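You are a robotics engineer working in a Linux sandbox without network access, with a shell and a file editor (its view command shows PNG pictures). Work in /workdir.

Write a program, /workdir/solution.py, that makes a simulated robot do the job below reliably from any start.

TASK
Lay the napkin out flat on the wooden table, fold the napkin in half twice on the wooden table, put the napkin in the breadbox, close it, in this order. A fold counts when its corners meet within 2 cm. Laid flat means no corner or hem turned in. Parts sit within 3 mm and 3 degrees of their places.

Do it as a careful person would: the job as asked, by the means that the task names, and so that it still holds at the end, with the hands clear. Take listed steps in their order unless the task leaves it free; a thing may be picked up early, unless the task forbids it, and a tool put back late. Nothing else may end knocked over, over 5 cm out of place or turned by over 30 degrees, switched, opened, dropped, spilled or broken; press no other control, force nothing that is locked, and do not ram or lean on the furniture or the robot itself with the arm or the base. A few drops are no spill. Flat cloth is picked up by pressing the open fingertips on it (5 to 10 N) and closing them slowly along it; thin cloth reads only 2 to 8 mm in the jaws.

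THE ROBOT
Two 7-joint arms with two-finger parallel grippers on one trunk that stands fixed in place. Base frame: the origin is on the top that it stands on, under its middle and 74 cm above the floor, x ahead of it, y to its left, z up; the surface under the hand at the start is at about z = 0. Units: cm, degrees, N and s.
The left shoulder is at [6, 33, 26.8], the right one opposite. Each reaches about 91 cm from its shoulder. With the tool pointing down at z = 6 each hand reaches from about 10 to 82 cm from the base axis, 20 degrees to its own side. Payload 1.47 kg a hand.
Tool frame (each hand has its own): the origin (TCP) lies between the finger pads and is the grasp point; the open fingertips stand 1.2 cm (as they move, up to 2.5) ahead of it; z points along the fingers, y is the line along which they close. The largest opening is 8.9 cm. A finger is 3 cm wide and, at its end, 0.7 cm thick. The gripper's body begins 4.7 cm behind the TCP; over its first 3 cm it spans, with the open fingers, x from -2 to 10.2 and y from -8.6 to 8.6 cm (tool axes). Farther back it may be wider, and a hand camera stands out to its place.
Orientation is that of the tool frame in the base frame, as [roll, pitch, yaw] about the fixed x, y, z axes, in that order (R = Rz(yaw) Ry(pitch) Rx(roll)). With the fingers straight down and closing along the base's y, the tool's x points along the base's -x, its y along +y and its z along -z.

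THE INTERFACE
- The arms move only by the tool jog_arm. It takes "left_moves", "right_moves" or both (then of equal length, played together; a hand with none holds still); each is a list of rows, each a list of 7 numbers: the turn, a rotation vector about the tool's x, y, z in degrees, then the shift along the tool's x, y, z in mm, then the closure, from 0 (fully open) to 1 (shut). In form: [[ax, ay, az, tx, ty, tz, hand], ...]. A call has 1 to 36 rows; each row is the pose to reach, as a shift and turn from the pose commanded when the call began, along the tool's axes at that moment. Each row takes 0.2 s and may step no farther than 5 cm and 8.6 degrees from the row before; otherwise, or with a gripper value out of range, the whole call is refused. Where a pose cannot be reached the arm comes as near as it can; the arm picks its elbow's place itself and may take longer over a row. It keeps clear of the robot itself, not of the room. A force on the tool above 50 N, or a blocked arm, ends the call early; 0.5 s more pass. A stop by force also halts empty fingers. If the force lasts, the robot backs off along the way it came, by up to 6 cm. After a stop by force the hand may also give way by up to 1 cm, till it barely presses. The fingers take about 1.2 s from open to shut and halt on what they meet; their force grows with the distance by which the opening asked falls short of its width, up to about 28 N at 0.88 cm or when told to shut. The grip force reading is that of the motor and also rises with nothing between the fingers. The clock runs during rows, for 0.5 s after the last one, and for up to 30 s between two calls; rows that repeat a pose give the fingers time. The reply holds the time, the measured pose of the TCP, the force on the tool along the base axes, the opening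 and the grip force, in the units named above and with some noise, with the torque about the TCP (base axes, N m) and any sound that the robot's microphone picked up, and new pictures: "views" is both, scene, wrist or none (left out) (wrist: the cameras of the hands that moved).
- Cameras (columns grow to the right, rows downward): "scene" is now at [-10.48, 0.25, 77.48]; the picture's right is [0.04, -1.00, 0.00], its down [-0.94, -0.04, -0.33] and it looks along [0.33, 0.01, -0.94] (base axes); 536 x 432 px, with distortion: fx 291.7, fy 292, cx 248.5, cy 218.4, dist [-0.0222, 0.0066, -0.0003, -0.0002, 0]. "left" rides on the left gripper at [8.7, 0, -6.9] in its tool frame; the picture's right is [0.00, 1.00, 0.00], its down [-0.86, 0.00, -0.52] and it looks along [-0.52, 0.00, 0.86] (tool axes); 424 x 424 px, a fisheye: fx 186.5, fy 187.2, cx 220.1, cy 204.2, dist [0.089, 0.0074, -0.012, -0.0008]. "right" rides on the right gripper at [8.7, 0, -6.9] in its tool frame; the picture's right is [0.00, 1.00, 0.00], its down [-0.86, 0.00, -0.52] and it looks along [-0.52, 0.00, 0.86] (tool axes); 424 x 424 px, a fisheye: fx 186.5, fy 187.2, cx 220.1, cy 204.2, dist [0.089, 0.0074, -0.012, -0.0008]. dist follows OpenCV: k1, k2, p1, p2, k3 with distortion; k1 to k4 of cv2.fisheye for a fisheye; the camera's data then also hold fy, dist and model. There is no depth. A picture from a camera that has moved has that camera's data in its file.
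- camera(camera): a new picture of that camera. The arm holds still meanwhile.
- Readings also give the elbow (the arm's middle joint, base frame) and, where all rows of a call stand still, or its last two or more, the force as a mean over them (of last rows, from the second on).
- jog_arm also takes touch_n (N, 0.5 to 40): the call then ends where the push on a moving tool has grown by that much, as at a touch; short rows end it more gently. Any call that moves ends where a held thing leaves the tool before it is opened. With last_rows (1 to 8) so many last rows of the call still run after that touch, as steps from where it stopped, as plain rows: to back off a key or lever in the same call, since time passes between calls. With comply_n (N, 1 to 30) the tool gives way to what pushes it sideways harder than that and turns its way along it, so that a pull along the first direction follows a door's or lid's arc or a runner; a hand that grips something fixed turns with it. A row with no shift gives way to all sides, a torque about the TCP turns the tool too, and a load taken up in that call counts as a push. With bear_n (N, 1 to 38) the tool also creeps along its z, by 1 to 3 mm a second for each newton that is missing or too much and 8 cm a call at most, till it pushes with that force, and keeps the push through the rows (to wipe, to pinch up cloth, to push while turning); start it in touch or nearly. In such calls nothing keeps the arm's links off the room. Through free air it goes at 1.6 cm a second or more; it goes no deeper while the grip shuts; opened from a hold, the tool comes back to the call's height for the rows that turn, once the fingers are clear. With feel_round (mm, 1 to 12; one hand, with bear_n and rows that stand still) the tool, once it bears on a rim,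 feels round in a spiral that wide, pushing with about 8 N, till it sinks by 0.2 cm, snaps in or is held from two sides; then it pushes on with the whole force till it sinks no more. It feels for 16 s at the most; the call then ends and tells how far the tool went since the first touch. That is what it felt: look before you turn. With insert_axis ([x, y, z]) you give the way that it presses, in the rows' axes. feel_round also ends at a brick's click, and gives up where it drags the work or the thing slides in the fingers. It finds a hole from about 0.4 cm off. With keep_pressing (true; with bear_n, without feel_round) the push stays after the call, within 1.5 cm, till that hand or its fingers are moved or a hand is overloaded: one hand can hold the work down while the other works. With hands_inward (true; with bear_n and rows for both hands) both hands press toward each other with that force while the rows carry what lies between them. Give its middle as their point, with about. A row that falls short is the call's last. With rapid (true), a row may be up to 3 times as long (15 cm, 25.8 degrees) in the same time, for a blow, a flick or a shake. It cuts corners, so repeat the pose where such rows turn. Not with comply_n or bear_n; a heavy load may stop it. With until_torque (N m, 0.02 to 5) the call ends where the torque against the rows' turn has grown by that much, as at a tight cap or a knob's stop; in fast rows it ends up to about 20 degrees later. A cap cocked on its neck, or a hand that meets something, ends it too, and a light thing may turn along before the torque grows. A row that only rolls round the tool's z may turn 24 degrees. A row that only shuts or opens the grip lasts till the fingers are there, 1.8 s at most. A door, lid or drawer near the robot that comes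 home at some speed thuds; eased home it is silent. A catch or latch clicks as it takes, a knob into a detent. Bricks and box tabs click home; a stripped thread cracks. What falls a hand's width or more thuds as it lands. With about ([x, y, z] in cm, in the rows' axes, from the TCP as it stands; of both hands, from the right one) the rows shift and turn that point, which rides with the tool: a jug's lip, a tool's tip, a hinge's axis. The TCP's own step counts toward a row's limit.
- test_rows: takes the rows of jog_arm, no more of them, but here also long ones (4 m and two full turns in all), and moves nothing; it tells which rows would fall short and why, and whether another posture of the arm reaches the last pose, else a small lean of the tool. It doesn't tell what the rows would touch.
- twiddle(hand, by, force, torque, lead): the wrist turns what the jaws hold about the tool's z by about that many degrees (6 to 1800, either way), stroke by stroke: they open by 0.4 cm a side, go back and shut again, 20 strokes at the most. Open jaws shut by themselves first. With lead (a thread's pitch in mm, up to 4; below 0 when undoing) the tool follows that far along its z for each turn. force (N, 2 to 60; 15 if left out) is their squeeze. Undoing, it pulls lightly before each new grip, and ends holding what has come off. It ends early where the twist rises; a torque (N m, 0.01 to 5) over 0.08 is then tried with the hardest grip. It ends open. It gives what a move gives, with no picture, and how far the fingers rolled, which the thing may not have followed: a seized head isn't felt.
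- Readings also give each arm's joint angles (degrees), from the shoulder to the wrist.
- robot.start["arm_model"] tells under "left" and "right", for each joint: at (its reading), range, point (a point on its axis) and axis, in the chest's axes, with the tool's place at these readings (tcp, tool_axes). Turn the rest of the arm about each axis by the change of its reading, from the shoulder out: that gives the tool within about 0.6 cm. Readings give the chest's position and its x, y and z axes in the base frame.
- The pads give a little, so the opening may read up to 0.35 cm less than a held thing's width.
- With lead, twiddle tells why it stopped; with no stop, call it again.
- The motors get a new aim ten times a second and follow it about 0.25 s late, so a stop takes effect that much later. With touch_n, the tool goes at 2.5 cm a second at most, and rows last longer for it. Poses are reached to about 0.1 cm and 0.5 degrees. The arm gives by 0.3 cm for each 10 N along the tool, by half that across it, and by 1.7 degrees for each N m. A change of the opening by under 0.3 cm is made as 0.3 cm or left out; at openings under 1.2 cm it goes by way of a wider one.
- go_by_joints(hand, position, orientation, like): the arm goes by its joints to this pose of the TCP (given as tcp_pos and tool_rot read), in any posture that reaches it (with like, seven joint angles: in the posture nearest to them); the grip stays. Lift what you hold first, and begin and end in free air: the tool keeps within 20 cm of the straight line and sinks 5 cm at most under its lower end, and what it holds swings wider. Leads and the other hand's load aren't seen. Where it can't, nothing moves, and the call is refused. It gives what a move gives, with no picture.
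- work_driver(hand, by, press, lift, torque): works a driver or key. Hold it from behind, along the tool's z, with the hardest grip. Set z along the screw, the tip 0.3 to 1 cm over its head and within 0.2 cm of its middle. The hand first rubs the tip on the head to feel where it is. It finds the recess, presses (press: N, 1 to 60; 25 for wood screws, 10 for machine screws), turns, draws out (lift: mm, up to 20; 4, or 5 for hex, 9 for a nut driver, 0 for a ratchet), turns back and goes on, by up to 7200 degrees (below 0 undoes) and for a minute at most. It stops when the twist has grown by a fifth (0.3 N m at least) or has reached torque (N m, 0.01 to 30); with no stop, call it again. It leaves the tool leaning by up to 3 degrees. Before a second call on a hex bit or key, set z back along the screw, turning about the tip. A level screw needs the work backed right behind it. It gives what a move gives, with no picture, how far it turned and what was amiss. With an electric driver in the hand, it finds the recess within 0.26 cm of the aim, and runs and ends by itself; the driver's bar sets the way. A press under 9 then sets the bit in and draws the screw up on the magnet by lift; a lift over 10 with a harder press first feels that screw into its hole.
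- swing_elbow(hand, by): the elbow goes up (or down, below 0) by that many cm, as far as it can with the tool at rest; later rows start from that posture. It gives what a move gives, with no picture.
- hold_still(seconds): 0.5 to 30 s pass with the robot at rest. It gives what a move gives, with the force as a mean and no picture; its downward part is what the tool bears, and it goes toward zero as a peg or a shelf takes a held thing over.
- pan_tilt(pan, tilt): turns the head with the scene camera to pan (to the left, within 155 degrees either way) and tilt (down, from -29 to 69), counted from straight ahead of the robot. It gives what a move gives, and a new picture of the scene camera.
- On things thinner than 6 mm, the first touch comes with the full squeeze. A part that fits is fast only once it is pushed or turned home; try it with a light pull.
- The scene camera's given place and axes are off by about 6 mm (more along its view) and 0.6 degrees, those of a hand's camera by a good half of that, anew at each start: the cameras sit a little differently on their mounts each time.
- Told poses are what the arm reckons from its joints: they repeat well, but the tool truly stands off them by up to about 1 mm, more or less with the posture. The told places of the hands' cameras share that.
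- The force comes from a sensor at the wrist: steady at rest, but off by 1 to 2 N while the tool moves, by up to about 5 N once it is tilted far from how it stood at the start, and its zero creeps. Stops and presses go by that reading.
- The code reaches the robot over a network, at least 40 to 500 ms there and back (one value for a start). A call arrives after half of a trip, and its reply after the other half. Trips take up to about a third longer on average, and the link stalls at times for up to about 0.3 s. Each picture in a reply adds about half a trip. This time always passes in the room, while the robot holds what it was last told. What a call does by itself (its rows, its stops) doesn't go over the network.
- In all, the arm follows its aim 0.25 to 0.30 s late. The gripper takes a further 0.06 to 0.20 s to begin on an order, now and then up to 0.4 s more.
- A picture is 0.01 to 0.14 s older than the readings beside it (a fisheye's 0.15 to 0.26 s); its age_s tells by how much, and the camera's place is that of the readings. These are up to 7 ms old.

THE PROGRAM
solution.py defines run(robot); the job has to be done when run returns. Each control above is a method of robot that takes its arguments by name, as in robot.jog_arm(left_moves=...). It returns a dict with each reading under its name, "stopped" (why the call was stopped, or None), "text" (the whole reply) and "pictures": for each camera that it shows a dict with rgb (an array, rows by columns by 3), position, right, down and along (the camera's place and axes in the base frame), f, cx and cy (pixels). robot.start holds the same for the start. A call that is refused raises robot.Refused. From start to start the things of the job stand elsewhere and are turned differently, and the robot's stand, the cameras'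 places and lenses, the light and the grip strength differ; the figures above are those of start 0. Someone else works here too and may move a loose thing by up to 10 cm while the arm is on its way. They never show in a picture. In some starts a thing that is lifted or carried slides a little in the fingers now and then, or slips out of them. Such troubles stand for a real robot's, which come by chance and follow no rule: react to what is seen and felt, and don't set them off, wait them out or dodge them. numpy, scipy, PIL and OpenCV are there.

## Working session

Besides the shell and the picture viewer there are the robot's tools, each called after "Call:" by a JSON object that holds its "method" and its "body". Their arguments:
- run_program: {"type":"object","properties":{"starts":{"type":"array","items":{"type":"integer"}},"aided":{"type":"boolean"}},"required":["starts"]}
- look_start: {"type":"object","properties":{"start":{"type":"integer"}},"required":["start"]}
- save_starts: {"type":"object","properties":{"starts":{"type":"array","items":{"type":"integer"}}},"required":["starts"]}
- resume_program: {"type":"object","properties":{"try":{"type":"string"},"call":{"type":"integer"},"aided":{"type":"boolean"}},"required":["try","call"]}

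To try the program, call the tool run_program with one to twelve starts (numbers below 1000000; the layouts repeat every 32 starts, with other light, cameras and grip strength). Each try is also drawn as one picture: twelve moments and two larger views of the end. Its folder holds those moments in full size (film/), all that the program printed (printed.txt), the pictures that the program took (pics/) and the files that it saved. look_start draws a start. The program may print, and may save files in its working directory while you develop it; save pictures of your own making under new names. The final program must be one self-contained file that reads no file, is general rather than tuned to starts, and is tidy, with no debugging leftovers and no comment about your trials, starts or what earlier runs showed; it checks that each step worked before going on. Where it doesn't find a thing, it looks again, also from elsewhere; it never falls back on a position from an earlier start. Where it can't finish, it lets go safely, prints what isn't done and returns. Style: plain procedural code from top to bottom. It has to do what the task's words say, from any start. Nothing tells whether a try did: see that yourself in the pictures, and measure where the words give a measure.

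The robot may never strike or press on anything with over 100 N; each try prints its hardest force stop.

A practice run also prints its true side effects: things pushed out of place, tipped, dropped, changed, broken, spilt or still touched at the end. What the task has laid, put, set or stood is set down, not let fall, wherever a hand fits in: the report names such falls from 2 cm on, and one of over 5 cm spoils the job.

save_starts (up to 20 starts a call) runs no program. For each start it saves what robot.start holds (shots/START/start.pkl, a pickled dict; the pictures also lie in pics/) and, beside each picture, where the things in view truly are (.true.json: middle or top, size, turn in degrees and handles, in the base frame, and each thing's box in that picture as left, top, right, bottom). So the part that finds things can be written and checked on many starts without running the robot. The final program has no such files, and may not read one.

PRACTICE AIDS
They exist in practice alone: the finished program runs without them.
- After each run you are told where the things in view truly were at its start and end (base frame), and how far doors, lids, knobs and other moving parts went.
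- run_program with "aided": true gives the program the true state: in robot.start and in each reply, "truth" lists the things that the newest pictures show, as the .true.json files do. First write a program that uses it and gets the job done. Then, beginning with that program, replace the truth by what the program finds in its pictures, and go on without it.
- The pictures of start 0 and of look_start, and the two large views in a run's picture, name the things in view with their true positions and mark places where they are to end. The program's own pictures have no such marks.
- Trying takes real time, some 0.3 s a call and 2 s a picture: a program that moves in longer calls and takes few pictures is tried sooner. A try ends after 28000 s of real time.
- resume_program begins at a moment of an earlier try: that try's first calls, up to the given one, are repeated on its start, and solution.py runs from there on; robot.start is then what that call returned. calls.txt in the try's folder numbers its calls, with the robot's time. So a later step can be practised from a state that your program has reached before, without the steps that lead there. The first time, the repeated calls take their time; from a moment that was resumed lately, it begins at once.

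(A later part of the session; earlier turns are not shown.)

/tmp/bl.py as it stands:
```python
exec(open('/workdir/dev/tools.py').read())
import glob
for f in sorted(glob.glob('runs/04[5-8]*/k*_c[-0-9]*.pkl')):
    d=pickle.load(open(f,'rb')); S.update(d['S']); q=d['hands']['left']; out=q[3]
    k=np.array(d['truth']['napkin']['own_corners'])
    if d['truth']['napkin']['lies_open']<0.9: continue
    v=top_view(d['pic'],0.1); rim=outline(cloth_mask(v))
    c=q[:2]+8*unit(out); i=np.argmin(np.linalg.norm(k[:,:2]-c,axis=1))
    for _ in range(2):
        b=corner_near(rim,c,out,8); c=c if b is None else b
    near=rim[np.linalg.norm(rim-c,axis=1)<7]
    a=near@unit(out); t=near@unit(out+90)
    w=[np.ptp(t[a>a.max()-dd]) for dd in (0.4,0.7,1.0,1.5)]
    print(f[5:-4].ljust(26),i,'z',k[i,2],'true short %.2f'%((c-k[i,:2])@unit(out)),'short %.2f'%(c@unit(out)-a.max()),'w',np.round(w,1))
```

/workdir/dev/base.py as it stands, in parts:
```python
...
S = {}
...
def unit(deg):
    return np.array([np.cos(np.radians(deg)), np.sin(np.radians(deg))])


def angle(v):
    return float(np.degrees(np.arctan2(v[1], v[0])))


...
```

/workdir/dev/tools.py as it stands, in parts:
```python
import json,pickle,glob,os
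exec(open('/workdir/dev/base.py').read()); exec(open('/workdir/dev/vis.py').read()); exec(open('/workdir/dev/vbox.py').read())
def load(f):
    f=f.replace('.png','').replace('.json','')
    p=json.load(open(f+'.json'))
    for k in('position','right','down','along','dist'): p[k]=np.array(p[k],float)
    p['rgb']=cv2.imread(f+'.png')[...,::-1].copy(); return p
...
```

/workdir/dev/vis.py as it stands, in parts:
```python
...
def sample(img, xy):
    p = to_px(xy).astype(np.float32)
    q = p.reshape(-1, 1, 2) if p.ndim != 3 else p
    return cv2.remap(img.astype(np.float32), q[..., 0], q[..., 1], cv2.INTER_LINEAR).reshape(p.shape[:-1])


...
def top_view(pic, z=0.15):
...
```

```bash
cd /workdir; sed -i "s#exec(open('/workdir/dev/vbox.py').read())#exec(open('/workdir/dev/vbox.py').read()); exec(open('/workdir/dev/main.py').read())#" dev/tools.py; python /tmp/bl.py
```

```text
046_start8/k135_c135       0 z 0.1 true short 0.21 short 0.37 w [0.9 1.5 2.1 3.3]
046_start8/k137_c45        1 z 0.9 true short 1.46 short 1.10 w [2.6 3.  3.8 4.8]
046_start8/k139_c-45       2 z 0.8 true short 0.11 short 0.52 w [1.2 2.2 2.8 4.1]
046_start8/k141_c-135      3 z 0.3 true short -0.06 short 0.27 w [1.  1.7 2.5 3.2]
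046_start8/k162_c135       0 z 0.1 true short 0.17 short 0.34 w [0.9 1.3 1.7 3. ]
046_start8/k165_c45        1 z 0.9 true short 1.41 short 1.09 w [2.4 3.2 4.  5. ]
046_start8/k167_c-45       2 z 0.8 true short 0.21 short 0.60 w [1.2 1.8 2.5 3.7]
046_start8/k169_c-135      3 z 0.3 true short 0.07 short 0.32 w [1.4 1.9 2.5 3.3]
046_start8/k189_c135       0 z 0.1 true short -0.16 short 0.03 w [0.9 1.5 1.9 2.9]
046_start8/k192_c45        1 z 0.9 true short 1.35 short 1.13 w [2.5 3.4 4.2 5. ]
046_start8/k194_c-45       2 z 0.8 true short 0.21 short 0.61 w [1.6 2.2 2.8 4.1]
046_start8/k196_c-135      3 z 0.3 true short -0.28 short 0.05 w [1.  1.5 2.1 3.2]
047_start0/k004_c135       1 z 0.1 true short 0.13 short 0.51 w [1.2 1.7 2.  3.4]
047_start0/k006_c45        2 z 0.1 true short -0.39 short 0.22 w [1.1 1.7 2.3 3.1]
047_start0/k008_c-45       3 z 0.3 true short 0.39 short 0.70 w [1.2 2.  2.6 3.9]
047_start0/k010_c-135      0 z 0.1 true short -0.64 short -0.19 w [0.9 1.3 1.7 2.9]
048_start1/k064_c135       1 z 0.1 true short 1.56 short 0.73 w [3.  3.5 3.9 4.6]
048_start1/k066_c45        0 z 0.1 true short -0.26 short -0.00 w [1.2 1.8 2.4 3.1]
048_start1/k068_c-45       3 z 0.1 true short -0.14 short 0.19 w [1.1 1.7 2.5 3.2]
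048_start1/k070_c-135      2 z 1.1 true short -0.07 short 0.12 w [0.7 1.4 2.4 3.2]
048_start1/k083_c136       1 z 0.1 true short 1.67 short 0.91 w [2.9 3.4 3.9 4.9]
048_start1/k091_c136       1 z 0.1 true short 1.67 short 0.88 w [3.1 3.5 3.9 4.7]
048_start1/k093_c46        0 z 0.1 true short -0.24 short 0.09 w [1.4 1.9 2.3 3.3]
048_start1/k095_c-44       3 z 0.1 true short -0.35 short 0.27 w [0.9 1.9 2.5 3.3]
048_start1/k098_c-134      2 z 0.9 true short 0.08 short 0.11 w [0.8 1.2 1.7 3.1]
048_start1/k111_c135       1 z 0.1 true short 1.71 short 1.00 w [3.1 3.6 3.9 5.1]
048_start1/k118_c135       1 z 0.1 true short 1.69 short 1.00 w [3.1 3.6 4.  4.8]
048_start1/k120_c45        0 z 0.1 true short -0.06 short 0.13 w [1.2 1.9 2.4 3.2]
048_start1/k122_c-45       3 z 0.1 true short -0.43 short 0.26 w [1.  1.9 2.4 3. ]
048_start1/k125_c-135      2 z 1.1 true short 0.08 short 0.18 w [0.7 1.2 2.2 3.1]
048_start1/k143_c136       2 z 0.6 true short 0.80 short 1.11 w [2.  2.8 3.8 5. ]
048_start1/k150_c136       2 z 0.9 true short 0.12 short 0.45 w [1.6 2.4 2.9 4. ]
048_start1/k152_c46        1 z 0.1 true short -0.07 short 0.33 w [1.2 1.7 2.1 3.4]
048_start1/k154_c-44       0 z 0.1 true short 0.24 short 0.50 w [1.2 1.8 2.6 3.7]
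048_start1/k156_c-134      3 z 0.1 true short -0.07 short 0.19 w [1.  1.9 2.4 2.9]
048_start28/k131_c138      0 z 0.3 true short 0.67 short 0.99 w [1.6 2.7 3.3 4.6]
048_start28/k138_c138      0 z 0.6 true short 0.27 short 0.50 w [1.4 2.1 2.8 3.8]
048_start28/k140_c48       3 z 0.3 true short 0.09 short 0.27 w [1.4 1.8 2.2 2.8]
048_start28/k142_c-42      2 z 0.3 true short -0.45 short 0.03 w [1.1 1.7 2.2 2.8]
048_start28/k144_c-132     1 z 0.1 true short -0.60 short -0.08 w [1.2 1.7 2.3 3. ]
048_start5/k130_c137       2 z 0.1 true short 0.74 short 1.05 w [1.2 1.9 2.5 3.2]
048_start5/k137_c137       2 z 0.3 true short 0.10 short 0.48 w [1.5 1.9 2.4 3.4]
048_start5/k139_c47        3 z 0.1 true short 0.10 short 0.39 w [1.2 1.5 2.2 3.6]
048_start5/k141_c-43       0 z 0.1 true short 0.21 short 0.24 w [0.9 1.5 2.1 3. ]
048_start5/k143_c-133      1 z 0.2 true short -0.09 short 0.17 w [1.2 1.8 2.3 2.9]
```

```bash
cd /workdir; cat > /tmp/ph.py <<'E'
exec(open('/workdir/dev/tools.py').read())
import glob
for f in sorted(glob.glob('runs/048_start5/k1[34]*_c*.pkl')+glob.glob('runs/048_start1/k15[246]*_c*.pkl')+glob.glob('runs/047_start0/k00*_c*.pkl')+glob.glob('runs/048_start28/k14*_c*.pkl')):
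    d=pickle.load(open(f,'rb')); S.update(d['S']); q=d['hands']['left']; out=q[3]
    k=np.array(d['truth']['napkin']['own_corners'])[:,:2]
    i=np.argmin(np.linalg.norm(k-q[:2]-8*unit(out),axis=1))
    v=top_view(d['pic'],0.1); res=[]
    for a,b in ((1,-1),(-1,1)):
        t=unit(angle(k[(i+a)%4]-k[i])); n=unit(angle(k[(i+b)%4]-k[i]))
        x=np.arange(1.5,14,0.1); y=np.arange(0.8,5.2,0.1)
        p=k[i]+x[:,None,None]*t+y[None,:,None]*n
        ok=sample(v['ok'],p)>0.99
        prof=(sample(v['red'],p)*ok).sum(1)/(ok.sum(1)+1e-6); w=np.hanning(len(x))*(ok.mean(1)>0.9)
        ps=np.arange(2.6,3.3,0.005)
        F=np.exp(-2j*np.pi*x/ps[:,None])@((prof-prof@w/w.sum())*w); j=abs(F).argmax()
        F0=np.exp(-2j*np.pi*x/3.0)@((prof-prof@w/w.sum())*w)
        res+=['per %.3f red at %.2f (3.0: %.2f)'%(ps[j],-np.angle(F[j])/2/np.pi%1*ps[j],-np.angle(F0)/2/np.pi%1*3)]
    print(f[5:-4].ljust(24),i,res)
E
python /tmp/ph.py
```

```text
047_start0/k004_c135     1 ['per 2.935 red at 1.81 (3.0: 1.68)', 'per 3.030 red at 2.71 (3.0: 2.76)']
047_start0/k006_c45      2 ['per 2.945 red at 0.32 (3.0: 0.18)', 'per 3.025 red at 0.13 (3.0: 0.19)']
047_start0/k008_c-45     3 ['per 3.005 red at 2.89 (3.0: 2.90)', 'per 2.930 red at 1.53 (3.0: 1.39)']
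048_start1/k152_c46      1 ['per 3.095 red at 1.70 (3.0: 1.88)', 'per 2.855 red at 0.20 (3.0: 2.82)']
048_start1/k154_c-44     0 ['per 2.970 red at 1.58 (3.0: 1.52)', 'per 2.930 red at 1.42 (3.0: 1.28)']
048_start1/k156_c-134    3 ['per 2.870 red at 0.23 (3.0: 2.89)', 'per 2.950 red at 1.67 (3.0: 1.57)']
048_start28/k140_c48     3 ['per 2.980 red at 0.27 (3.0: 0.22)', 'per 2.965 red at 1.15 (3.0: 1.07)']
048_start28/k142_c-42    2 ['per 2.925 red at 0.47 (3.0: 0.29)', 'per 3.020 red at 0.07 (3.0: 0.12)']
048_start28/k144_c-132   1 ['per 2.990 red at 1.66 (3.0: 1.64)', 'per 2.910 red at 0.38 (3.0: 0.16)']
048_start5/k130_c137     2 ['per 2.885 red at 1.75 (3.0: 1.51)', 'per 3.050 red at 2.47 (3.0: 2.55)']
048_start5/k137_c137     2 ['per 2.900 red at 0.04 (3.0: 2.77)', 'per 3.010 red at 2.82 (3.0: 2.83)']
048_start5/k139_c47      3 ['per 2.900 red at 0.04 (3.0: 2.77)', 'per 2.995 red at 1.55 (3.0: 1.54)']
048_start5/k141_c-43     0 ['per 2.990 red at 1.42 (3.0: 1.40)', 'per 2.965 red at 1.53 (3.0: 1.46)']
048_start5/k143_c-133    1 ['per 2.905 red at 1.69 (3.0: 1.49)', 'per 2.935 red at 0.09 (3.0: 2.93)']
```

```bash
cd /workdir/dev; cp main.py main_v7.py; sed -n '/^def spread/,/^def corner_near/p' main_v6.py | tail -9; cat edit.py r14.py res.py mkres.py mock6.py | cut -c1-220
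```

```text
    carry(together(stage(hang, 36, 1), stage(hang, 36, 1)), 3)
    show("hang", *HANDS); nap()
    path = ((0, 34.5), (0.08, 32.5), (0.22, 29.5), (0.53, 20), (0.84, 9)) if side > 0 else ((0, 25), (0.22, 17), (0.7, 8))
    carry(together(*[stage(hang + (end - hang) * t, z, 1) for t, z in path], stage(end - [side * 1.3, 0], 5, 1, 0.2), stage(end, 3.4, 1, 0), stage(end, 3.4, 1, 0)), 3)
    show("down", *HANDS); peek("d", ["left"])
    unpinch(HANDS)


def corner_near(rim, guess, out, span=7.0):
import re
class Src:
    def __init__(s,f): s.f=f; s.t=open(f).read()
    def put(s,name,new):
        m=re.search(r'^def %s\(.*?(?=^def |^[A-Z]+[A-Z, ]* = |\Z)'%name,s.t,re.S|re.M); assert m,name
        s.t=s.t[:m.start()]+new.strip('\n')+('\n\n\n' if new.strip() else '')+s.t[m.end():]
    def sub(s,a,b):
        assert a in s.t,a
        s.t=s.t.replace(a,b)
    def save(s): open(s.f,'w').write(s.t.rstrip('\n')+'\n')


def run(robot):
    restore(robot)
    job()


def restore(robot):
    begin(robot)
    S.update(rounds=ROUNDS, real=1500, t0=time.time(), used=[], peek=True, out={}, skew=50, mount={"left": np.array([-0.209, 0.39, -0.02]), "right": np.array([-0.009, 0.359, -0.04])}, box=np.array([38.2, -13.6, 0.0]), li
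import pickle,sys,numpy as np
d=pickle.load(open(sys.argv[1],'rb'))['S']
f=lambda a:np.round(a,3).tolist()
open('res.py','w').write(f'''

def restore(robot):
    begin(robot)
    S.update(rounds=ROUNDS, real=1500, t0=time.time(), used=[], peek=True, out={{}}, skew=50, mount={{"left": np.array({f(d["mount"]["left"])}), "right": np.array({f(d["mount"]["right"])})}}, box=np.array({f(d["box"])}),
''')
exec(open('/workdir/dev/mock2.py').read().split("if __name__")[0])
log=print
import glob
d=L('047_start0/k*_lid.pkl'); m.pic=d['pic']; S.update(edge=54.3,box=np.array([38.3,-14,0.]),lid=np.array([39.3,66.,0]))
rise(); park_right(); print(measure('lid'))
m.pic=L('047_start0/k*_box.pkl')['pic']; print(measure('box'))
m.pic=L('017_start0/k*_held.pkl')['pic']
go('left',P([39,58],4.1,0),1)
print(seat_lid(4.1)); set_lid_beside(4.1); leave_lid()
for f in sorted(glob.glob('/workdir/runs/017_start0/k*_lid.pkl'))[-1:]:
    m.pic=pickle.load(open(f,'rb'))['pic']; S['lid']=np.array([38.3,-14,0.]); print(measure('lid'))
```

```bash
cd /workdir/dev; ls; wc -l base.py vis.py vbox.py main.py; cat base.py
```

```text
base.py
base_v1.py
base_v4.py
brief.sh
build.sh
corner.py
e1.py
e2.py
e3.py
e4.py
e5.py
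e6.py
e7.py
e8.py
e9.py
edit.py
flatv.py
hems.py
main.py
main_v1.py
main_v2.py
main_v3.py
main_v4.py
main_v5.py
main_v6.py
main_v7.py
mkres.py
mock.py
mock2.py
mock3.py
mock4.py
mock5.py
mock6.py
mont.py
pol.py
r1.py
r10.py
r11.py
r12.py
r13.py
r14.py
r2.py
r3.py
r4.py
r5.py
r6.py
r7.py
r8.py
r9.py
raw.py
res.py
stages.py
stg.py
t_edge.py
t_sq.py
tip.py
tools.py
vbox.py
vbox_v1.py
vis.py
x.py
  213 base.py
  163 vis.py
  139 vbox.py
  851 main.py
 1366 total
import time
import numpy as np
import cv2
from scipy.spatial.transform import Rotation as Rot

S = {}
np.set_printoptions(suppress=True, linewidth=200)


def log(*a):
    with open("log.txt", "a") as f:
        print(*a, file=f)

HANDS = ("left", "right")
BASE = {"left": np.array([6.0, 33.0]), "right": np.array([6.0, -33.0])}


def unit(deg):
    return np.array([np.cos(np.radians(deg)), np.sin(np.radians(deg))])


def angle(v):
    return float(np.degrees(np.arctan2(v[1], v[0])))


def wrap(a, period=360.0):
    return (a + period / 2) % period - period / 2


def rotation(pose):
    """pose = [x, y, z, cam, tx, ty]: cam is the bearing of the hand's camera from the fingers, (tx, ty) the lean of the hand's top in degrees."""
    lean = Rot.from_rotvec([-pose[5], pose[4], 0.0], degrees=True)
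    return (lean * Rot.from_euler("z", pose[3], degrees=True)).as_matrix() @ np.diag([1.0, -1.0, -1.0])


def P(xy, z, cam, lean=(0.0, 0.0)):
    return np.array([xy[0], xy[1], z, cam, lean[0], lean[1]], float)


def twist(h, xy, cam):
    return wrap(cam - angle(np.asarray(xy[:2]) - BASE[h]))


def note(r):
    S["n"] = S.get("n", -1) + 1
    if "time_s" in r:
        S["last"] = r
    for h in HANDS:
        if h + "_tcp_pos" in r:
            p = np.array(r[h + "_tcp_pos"], float)
            R = Rot.from_euler("xyz", r[h + "_tool_rot"], degrees=True).as_matrix()
            up = -R[:, 2]
            lean = up[:2] / (np.linalg.norm(up[:2]) + 1e-9) * np.degrees(np.arccos(np.clip(up[2], -1, 1)))
            cam = angle(Rot.from_rotvec([lean[1], -lean[0], 0.0], degrees=True).apply(R[:, 0]))
            tw = twist(h, p, cam)
            roll = r[h + "_joint angles"][6] * (1 if h == "left" else -1)
            S[h] = P(p, p[2], angle(p[:2] - BASE[h]) + roll + wrap(tw - roll), lean)
    if "truth" in r:
        tr = r["truth"]
        for t in (tr["things"] if isinstance(tr, dict) else tr):
            S.setdefault("truth", {})[t["name"]] = t
    return r


def begin(robot):
    S["robot"] = robot
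    note(robot.start)
    S["grip"] = {h: float(np.clip(1 - robot.start[h + "_grip_width"] / 8.9, 0, 1)) if robot.start[h + "_grip_force"] < 10 else 1.0 for h in HANDS}


def rows_for(h, poses, grips):
    p0, R0 = S[h][:3], rotation(S[h])
    return [[*map(float, Rot.from_matrix(R0.T @ rotation(q)).as_rotvec(degrees=True)), *map(float, R0.T @ (q[:3] - p0) * 10), float(g)] for q, g in zip(poses, grips)]


def play(paths, grips=None, views="none", **kw):
    n = len(next(iter(paths.values())))
    grips = grips or {}
    for i in range(0, n, 36):
        args = {}
        for h, poses in paths.items():
            g = np.broadcast_to(grips.get(h, S["grip"][h]), n)[i:i + 36]
            args[h + "_moves"] = rows_for(h, poses[i:i + 36], g)
            S["grip"][h] = float(g[-1])
        r = note(S["robot"].jog_arm(**args, views=views if i + 36 >= n else "none", **kw))
        if r["stopped"]:
            if "touch_n" not in kw:
                log("   STOPPED:", r["stopped"], *((h, S[h].round(0), r[h + "_elbow"], r[h + "_joint angles"]) for h in paths))
            break
    for h in paths:
        e = np.linalg.norm(S[h][:3] - paths[h][-1][:3])
        if e > 0.6 and not r["stopped"] and "bear_n" not in kw:
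            log("   SHORT", h, e, paths[h][-1].round(1), S[h].round(1), [l for l in r["text"].split("\n") if not l.startswith(("left_", "right_", "chest", "head", "time"))])
    return r


def between(h, a, b, t, curved):
    q = a + (b - a) * t
    if curved:
        u, v = a[:2] - BASE[h], b[:2] - BASE[h]
        q[:2] = BASE[h] + unit(angle(u) * (1 - t) + angle(v) * t) * (np.linalg.norm(u) * (1 - t) + np.linalg.norm(v) * t)
    return q


def off_the_wall(h, q):
    """Leans the hand away from its base where the elbow would else swing back to the wall behind the table."""
    out = q[:2] - BASE[h]
    more = np.arange(0.0, 40.0)
    c, s = unit(-q[4:] @ unit(angle(out)) - more)
    wr, wz = np.linalg.norm(out) - 24.7 * s - 7.6 * c, q[2] + 24.7 * c - 7.6 * s - 26.8
    d = np.clip(np.hypot(wr, wz), 14, 64.5)
    elbow = 29.8 * np.sin(np.arctan2(wr, wz) - np.arccos((29.8**2 + d * d - 35.1**2) / (2 * 29.8 * d)))
    behind = elbow * max(0.1, unit(max(0, abs(angle(out)) - 25))[0])
    return q + np.r_[0, 0, 0, 0, unit(angle(out)) * np.interp(S.get("edge", 60) - 75, np.maximum.accumulate(behind), more)]


def route(goals, step=4.0, turn=7.5, curved=False):
    """Rows through each hand's poses, played together, none longer than step or turning more than turn."""
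    goals = {h: (g if isinstance(g, list) else [g]) for h, g in goals.items()}
    paths = {h: [S[h]] for h in goals}
    for k in range(max(len(g) for g in goals.values())):
        fine = {}
        for h, g in goals.items():
            q = g[min(k, len(g) - 1)].copy()
            q[3] = angle(q[:2] - BASE[h]) + twist(h, q, q[3])
            fine[h] = np.array([paths[h][-1]] + [off_the_wall(h, between(h, paths[h][-1], q, t, curved)) for t in np.arange(1, 21) / 20])
        steps = np.diff(list(fine.values()), axis=1)
        cost = np.maximum(np.linalg.norm(steps[..., :3], axis=2) / step, np.linalg.norm(steps[..., 3:], axis=2) / turn).max(0)
        cost = np.r_[0, np.cumsum(cost + 1e-6)]
        for h in goals:
            paths[h] += [np.array([np.interp(c, cost, col) for col in fine[h].T]) for c in np.linspace(0, cost[-1], int(cost[-1]) + 2)[1:]]
    return {h: p[1:] for h, p in paths.items()}


def move(goals, step=4.0, turn=7.5, curved=False, **kw):
    return play(route(goals, step, turn, curved), **kw)


def shifted(h, dx=0.0, dy=0.0, dz=0.0):
    return S[h] + [dx, dy, dz, 0, 0, 0]


def closure(width):
    return float(np.clip(1 - width / 8.9, 0, 1))


def show(tag, *hands):
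    r = S["last"]
    log(f"[{tag}] call={S['n']} t={r.get('time_s')} real={time.time() - S.setdefault('t0', time.time()):.0f}")
    for h in hands:
        log("    ", h, S[h].round(1), *(f"{k}={r.get(h + '_' + k)}" for k in ("force", "moment", "grip_width", "elbow")))


def nap():
    t = S.get("truth", {}).get("napkin")
    if t:
        k = np.array(t["own_corners"])
        d = np.linalg.norm(k[:, None] - k, axis=2)[np.triu_indices(4, 1)]
        log("     napkin", t["own_corners"], t["lies_open"], t["top_z"], "apart", np.sort(d).round(1))
    return t


def lid_truth():
    for name in ("breadbox", "breadbox lid"):
        t = S.get("truth", {}).get(name)
        if t:
            log("     true", name, t.get("centre"), t.get("yaw"), t.get("tilt"), t.get("foot_top_z"))


def snap(cam, tag="pic"):
    pic = note(S["robot"].camera(camera=cam))["pictures"][cam]
    keep(pic, tag)
    return pic


def keep(pic, tag):
    import pickle
    pickle.dump({"pic": pic, "truth": S.get("truth"), "hands": {h: S[h] for h in HANDS}, "S": {k: S[k] for k in ("mount", "box", "lid", "edge") if k in S}}, open(f"k{S['n']:03d}_{tag}.pkl", "wb"))


def air(h, xy, z, cam):
    """A pose that leans toward the arm's base as far as its reach needs."""
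    out = np.asarray(xy[:2], float) - BASE[h]
    r = np.linalg.norm(out)
    for t in range(0, 85):
        c, s = unit(t)
        if np.hypot(r - 24.7 * s - 7.6 * c, z + 24.7 * c - 7.6 * s - 26.8) < 61:
            break
    return P(xy, z, cam, -out / r * t)


def posture(h, pose):
    """Joint angles near the pose with the elbow straight up."""
    out = pose[:2] - BASE[h]
    r = np.linalg.norm(out)
    t = -pose[4:] @ out / r
    c, s = unit(t)
    wr, wz = r - 24.7 * s - 7.6 * c, pose[2] + 24.7 * c - 7.6 * s - 26.8
    d = np.clip(np.hypot(wr, wz), 14, 64.5)
    j4 = 202.9 - np.degrees(np.arccos((29.8**2 + 35.1**2 - d * d) / (2 * 29.8 * 35.1)))
    j2 = np.degrees(np.arctan2(wr, wz) - np.arccos((29.8**2 + d * d - 35.1**2) / (2 * 29.8 * d))) - 10.2
    side = -1 if h == "left" else 1
    return [float(a) for a in (side * angle(out), j2, 0, j4, 0, 180 - j4 - j2 + t, -side * twist(h, pose, pose[3]))]


def swing(h, pose):
    try:
        r = note(S["robot"].go_by_joints(hand=h, position=[float(a) for a in pose[:3]], orientation=[float(a) for a in Rot.from_matrix(rotation(pose)).as_euler("xyz", degrees=True)], like=posture(h, pose)))
        if r["stopped"]:
            log("   swing stopped", r["stopped"])
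    except S["robot"].Refused as e:
        log("   swing refused", h, pose.round(1), e)
        move({h: pose})
```

```bash
cd /workdir/dev; cat vis.py
```

```text
RES = 0.2
X0, X1, Y0, Y1 = -24.0, 72.0, -50.0, 100.0
GX, GY = np.meshgrid(np.arange(X1, X0, -RES), np.arange(Y1, Y0, -RES), indexing="ij")


def project(pic, pts):
    d = np.asarray(pts, float) - pic["position"]
    x, y, z = d @ pic["right"], d @ pic["down"], d @ pic["along"]
    k = pic["dist"]
    if pic["model"] == "fisheye":
        r = np.hypot(x, y) + 1e-9
        th = np.arctan2(r, z)
        s = th * (1 + k[0] * th**2 + k[1] * th**4 + k[2] * th**6 + k[3] * th**8) / r
        a, b, ok = x * s, y * s, th < 1.06
    else:
        zz = np.maximum(z, 1e-3)
        x, y = x / zz, y / zz
        r2 = np.minimum(x * x + y * y, 4.0)
        s = 1 + k[0] * r2 + k[1] * r2**2 + k[4] * r2**3
        a = x * s + 2 * k[2] * x * y + k[3] * (r2 + 2 * x * x)
        b = y * s + k[2] * (r2 + 2 * y * y) + 2 * k[3] * x * y
        ok = z > 1
    u, v = pic["f"] * a + pic["cx"], pic["fy"] * b + pic["cy"]
    h, w = pic["rgb"].shape[:2]
    return u, v, ok & (u > 1) & (u < w - 2) & (v > 1) & (v < h - 2)


def to_xy(cols_rows):
    p = np.asarray(cols_rows, float)
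    return np.stack([X1 - p[..., 1] * RES, Y1 - p[..., 0] * RES], -1)


def to_px(xy):
    p = np.asarray(xy, float)
    return np.stack([(Y1 - p[..., 1]) / RES, (X1 - p[..., 0]) / RES], -1)


def sample(img, xy):
    p = to_px(xy).astype(np.float32)
    q = p.reshape(-1, 1, 2) if p.ndim != 3 else p
    return cv2.remap(img.astype(np.float32), q[..., 0], q[..., 1], cv2.INTER_LINEAR).reshape(p.shape[:-1])


def disc(cm):
    n = 2 * int(round(cm / RES)) + 1
    return cv2.getStructuringElement(cv2.MORPH_ELLIPSE, (n, n))


def own_hand(pic):
    """Pixels of a hand camera that show its own fingers or housing."""
    g = cv2.GaussianBlur(pic["rgb"].max(2).astype(np.float32), (0, 0), 0.8)
    hide = np.zeros(g.shape, np.uint8)
    if pic["model"] == "fisheye":
        hide[215:] = g[215:] < 0.36 * np.percentile(g[40:300, 100:330], 70)
        hide = cv2.dilate(cv2.morphologyEx(hide, cv2.MORPH_OPEN, np.ones((5, 5), np.uint8)), np.ones((5, 5), np.uint8))
        hide[322:] = 1
    return hide


def top_view(pic, z=0.15):
    u, v, ok = project(pic, np.stack([GX, GY, np.full_like(GX, z)], -1))
    u, v = u.astype(np.float32), v.astype(np.float32)
    ok &= cv2.remap(own_hand(pic), u, v, cv2.INTER_NEAREST) == 0
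    src = pic["rgb"].astype(np.float32)
    rgb = cv2.GaussianBlur(cv2.remap(cv2.GaussianBlur(src, (0, 0), 0.5), u, v, cv2.INTER_LINEAR), (0, 0), 0.7)
    log = np.log(rgb + 2)
    red, yellow = log[..., 0] - log[..., 1], log[..., 1] - log[..., 2]
    on = ok & (GX > -10) & (GX < 52) & (GY > -45) & (GY < 80)
    bright = on & (log[..., 1] > np.percentile(log[..., 1][on], 30))
    wood = bright & (yellow > np.percentile(yellow[bright], 80) - 0.1)
    wood &= red < np.percentile(red[wood], 30) + 0.06
    return {"rgb": rgb, "ok": ok, "red": red - np.median(red[wood]), "yellow": yellow - np.median(yellow[wood]), "light": log[..., 1] - np.median(log[..., 1][wood]), "eye": np.array(pic["position"])}


def cloth_mask(view):
    checks = (view["ok"] & (view["red"] > 0.36) & (view["yellow"] < -0.1 + 0.15 * view["red"])).astype(np.uint8)
    checks = cv2.morphologyEx(checks, cv2.MORPH_OPEN, np.ones((2, 2), np.uint8))
    if checks.sum() < 30:
        return np.zeros_like(checks)
    near = cv2.dilate(checks, disc(3.0)) > 0
    inner = (cv2.dilate(checks, disc(1.0)) > 0) & (cv2.erode(near.astype(np.uint8), disc(3.0)) > 0) | (checks > 0)
    cloth = np.median(view["yellow"][inner])
    wood = (view["ok"] & ~near & (view["yellow"] > cloth + 0.06) & (view["red"] < 0.09)).astype(np.float32)
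    level = (cloth + (cv2.GaussianBlur(view["yellow"] * wood, (0, 0), 12)) / (cv2.GaussianBlur(wood, (0, 0), 12) + 1e-3)) / 2
    mask = (view["ok"] & near & ((view["yellow"] < level) & (GX < S.get("edge", X1) - 0.4) | (checks > 0))).astype(np.uint8)
    mask = cv2.morphologyEx(cv2.morphologyEx(mask, cv2.MORPH_CLOSE, disc(0.4)), cv2.MORPH_OPEN, np.ones((3, 3), np.uint8))
    n, labels = cv2.connectedComponents(mask)
    best = np.argmax(np.bincount(labels[checks > 0], minlength=n)[1:]) + 1
    rim = max(cv2.findContours((labels == best).astype(np.uint8), cv2.RETR_EXTERNAL, cv2.CHAIN_APPROX_NONE)[0], key=len)
    return cv2.drawContours(np.zeros_like(mask), [rim], 0, 1, -1)


def outline(mask):
    """The mask's rim as points 0.2 cm apart, counterclockwise seen from above."""
    rims = cv2.findContours(mask, cv2.RETR_EXTERNAL, cv2.CHAIN_APPROX_NONE)[0]
    if not rims:
        return np.zeros((0, 2))
    p = to_xy(max(rims, key=len)[:, 0])
    if np.sum(p[:, 0] * np.roll(p[:, 1], -1) - p[:, 1] * np.roll(p[:, 0], -1)) < 0:
        p = p[::-1]
    p = (p + np.roll(p, 1, 0) + np.roll(p, -1, 0)) / 3
    p = np.vstack([p, p[:1]])
    s = np.r_[0, np.cumsum(np.linalg.norm(np.diff(p, axis=0), axis=1))]
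    t = np.arange(0, s[-1], 0.2)
    return np.stack([np.interp(t, s, p[:, 0]), np.interp(t, s, p[:, 1])], -1)


CHECK = 2.8


def weave(view, mask, centres, spread=1.5):
    """Direction (modulo 90 degrees) and strength of the check pattern round each centre."""
    off = np.stack(np.meshgrid(*[np.arange(-3.2, 3.3, 0.4)] * 2), -1).reshape(-1, 2)
    pts = centres[:, None] + off
    w = sample(cv2.erode(mask, disc(0.2)), pts) * np.exp(-(off**2).sum(1) / (2 * spread**2))
    val = np.minimum(sample(view["red"], pts), 0.7)
    total = w.sum(1, keepdims=True) + 1e-6
    val = (val - (val * w).sum(1, keepdims=True) / total) * w / total
    turns = np.arange(0, 180, 3.0)
    amp = np.abs(val @ np.exp(2j * np.pi / CHECK * off @ unit(turns)))
    both = np.sqrt(amp[:, :30] * amp[:, 30:]) + (amp[:, :30] + amp[:, 30:]) / 2
    return turns[both.argmax(1)], both.max(1)


def survey(view, mask):
    """The rim with, for each point, its heading, its bend, and whether it runs along the weave as a hem does."""
    o = outline(mask)
    ahead, behind = np.roll(o, -6, 0) - o, o - np.roll(o, 6, 0)
    heading = np.degrees(np.arctan2(*(ahead + behind).T[::-1]))
    ahead, behind = np.roll(o, -12, 0) - np.roll(o, -2, 0), np.roll(o, 2, 0) - np.roll(o, 12, 0)
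    bend = wrap(np.degrees(np.arctan2(*ahead.T[::-1]) - np.arctan2(*behind.T[::-1])))
    grain, strength = weave(view, mask, o + 1.3 * unit(heading + 90).T)
    seen = sample(cv2.erode(view["ok"].astype(np.uint8), disc(0.6)), o) > 0.5
    skew = wrap(heading - grain, 90)
    return {"rim": o, "heading": heading, "bend": bend, "skew": skew, "strength": strength, "seen": seen, "hem": seen & (np.abs(skew) < 17) & (strength > 0.06)}


def hem_from(sv, i, way):
    """Index of the farthest rim point up to which a hem runs from the corner i."""
    n = len(sv["rim"])
    end, misses = i, 0
    for k in range(6, min(190, n // 2)):
        j = (i + way * k) % n
        if sv["hem"][j]:
            end, misses = j, max(0, misses - 1)
        else:
            misses += 1
        if misses > 11 or (k > 12 and abs(sv["bend"][j]) > 50):
            break
    return end


def tips(sv, least=50):
    """Convex points of the rim, each with the two hems that leave it."""
    b, o = sv["bend"], sv["rim"]
    found = []
    for i in np.flatnonzero((b > least) & sv["seen"]):
        if b[i] < np.roll(b, 10 - i)[:21].max():
            continue
        ends = [hem_from(sv, i, way) for way in (1, -1)]
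        found.append({"i": i, "at": o[i], "bend": b[i], "ends": ends, "runs": [float(np.linalg.norm(o[j] - o[i])) for j in ends],
                      "out": angle(o[i] - (o[(i + 12) % len(o)] + o[i - 12]) / 2)})
    return found
```

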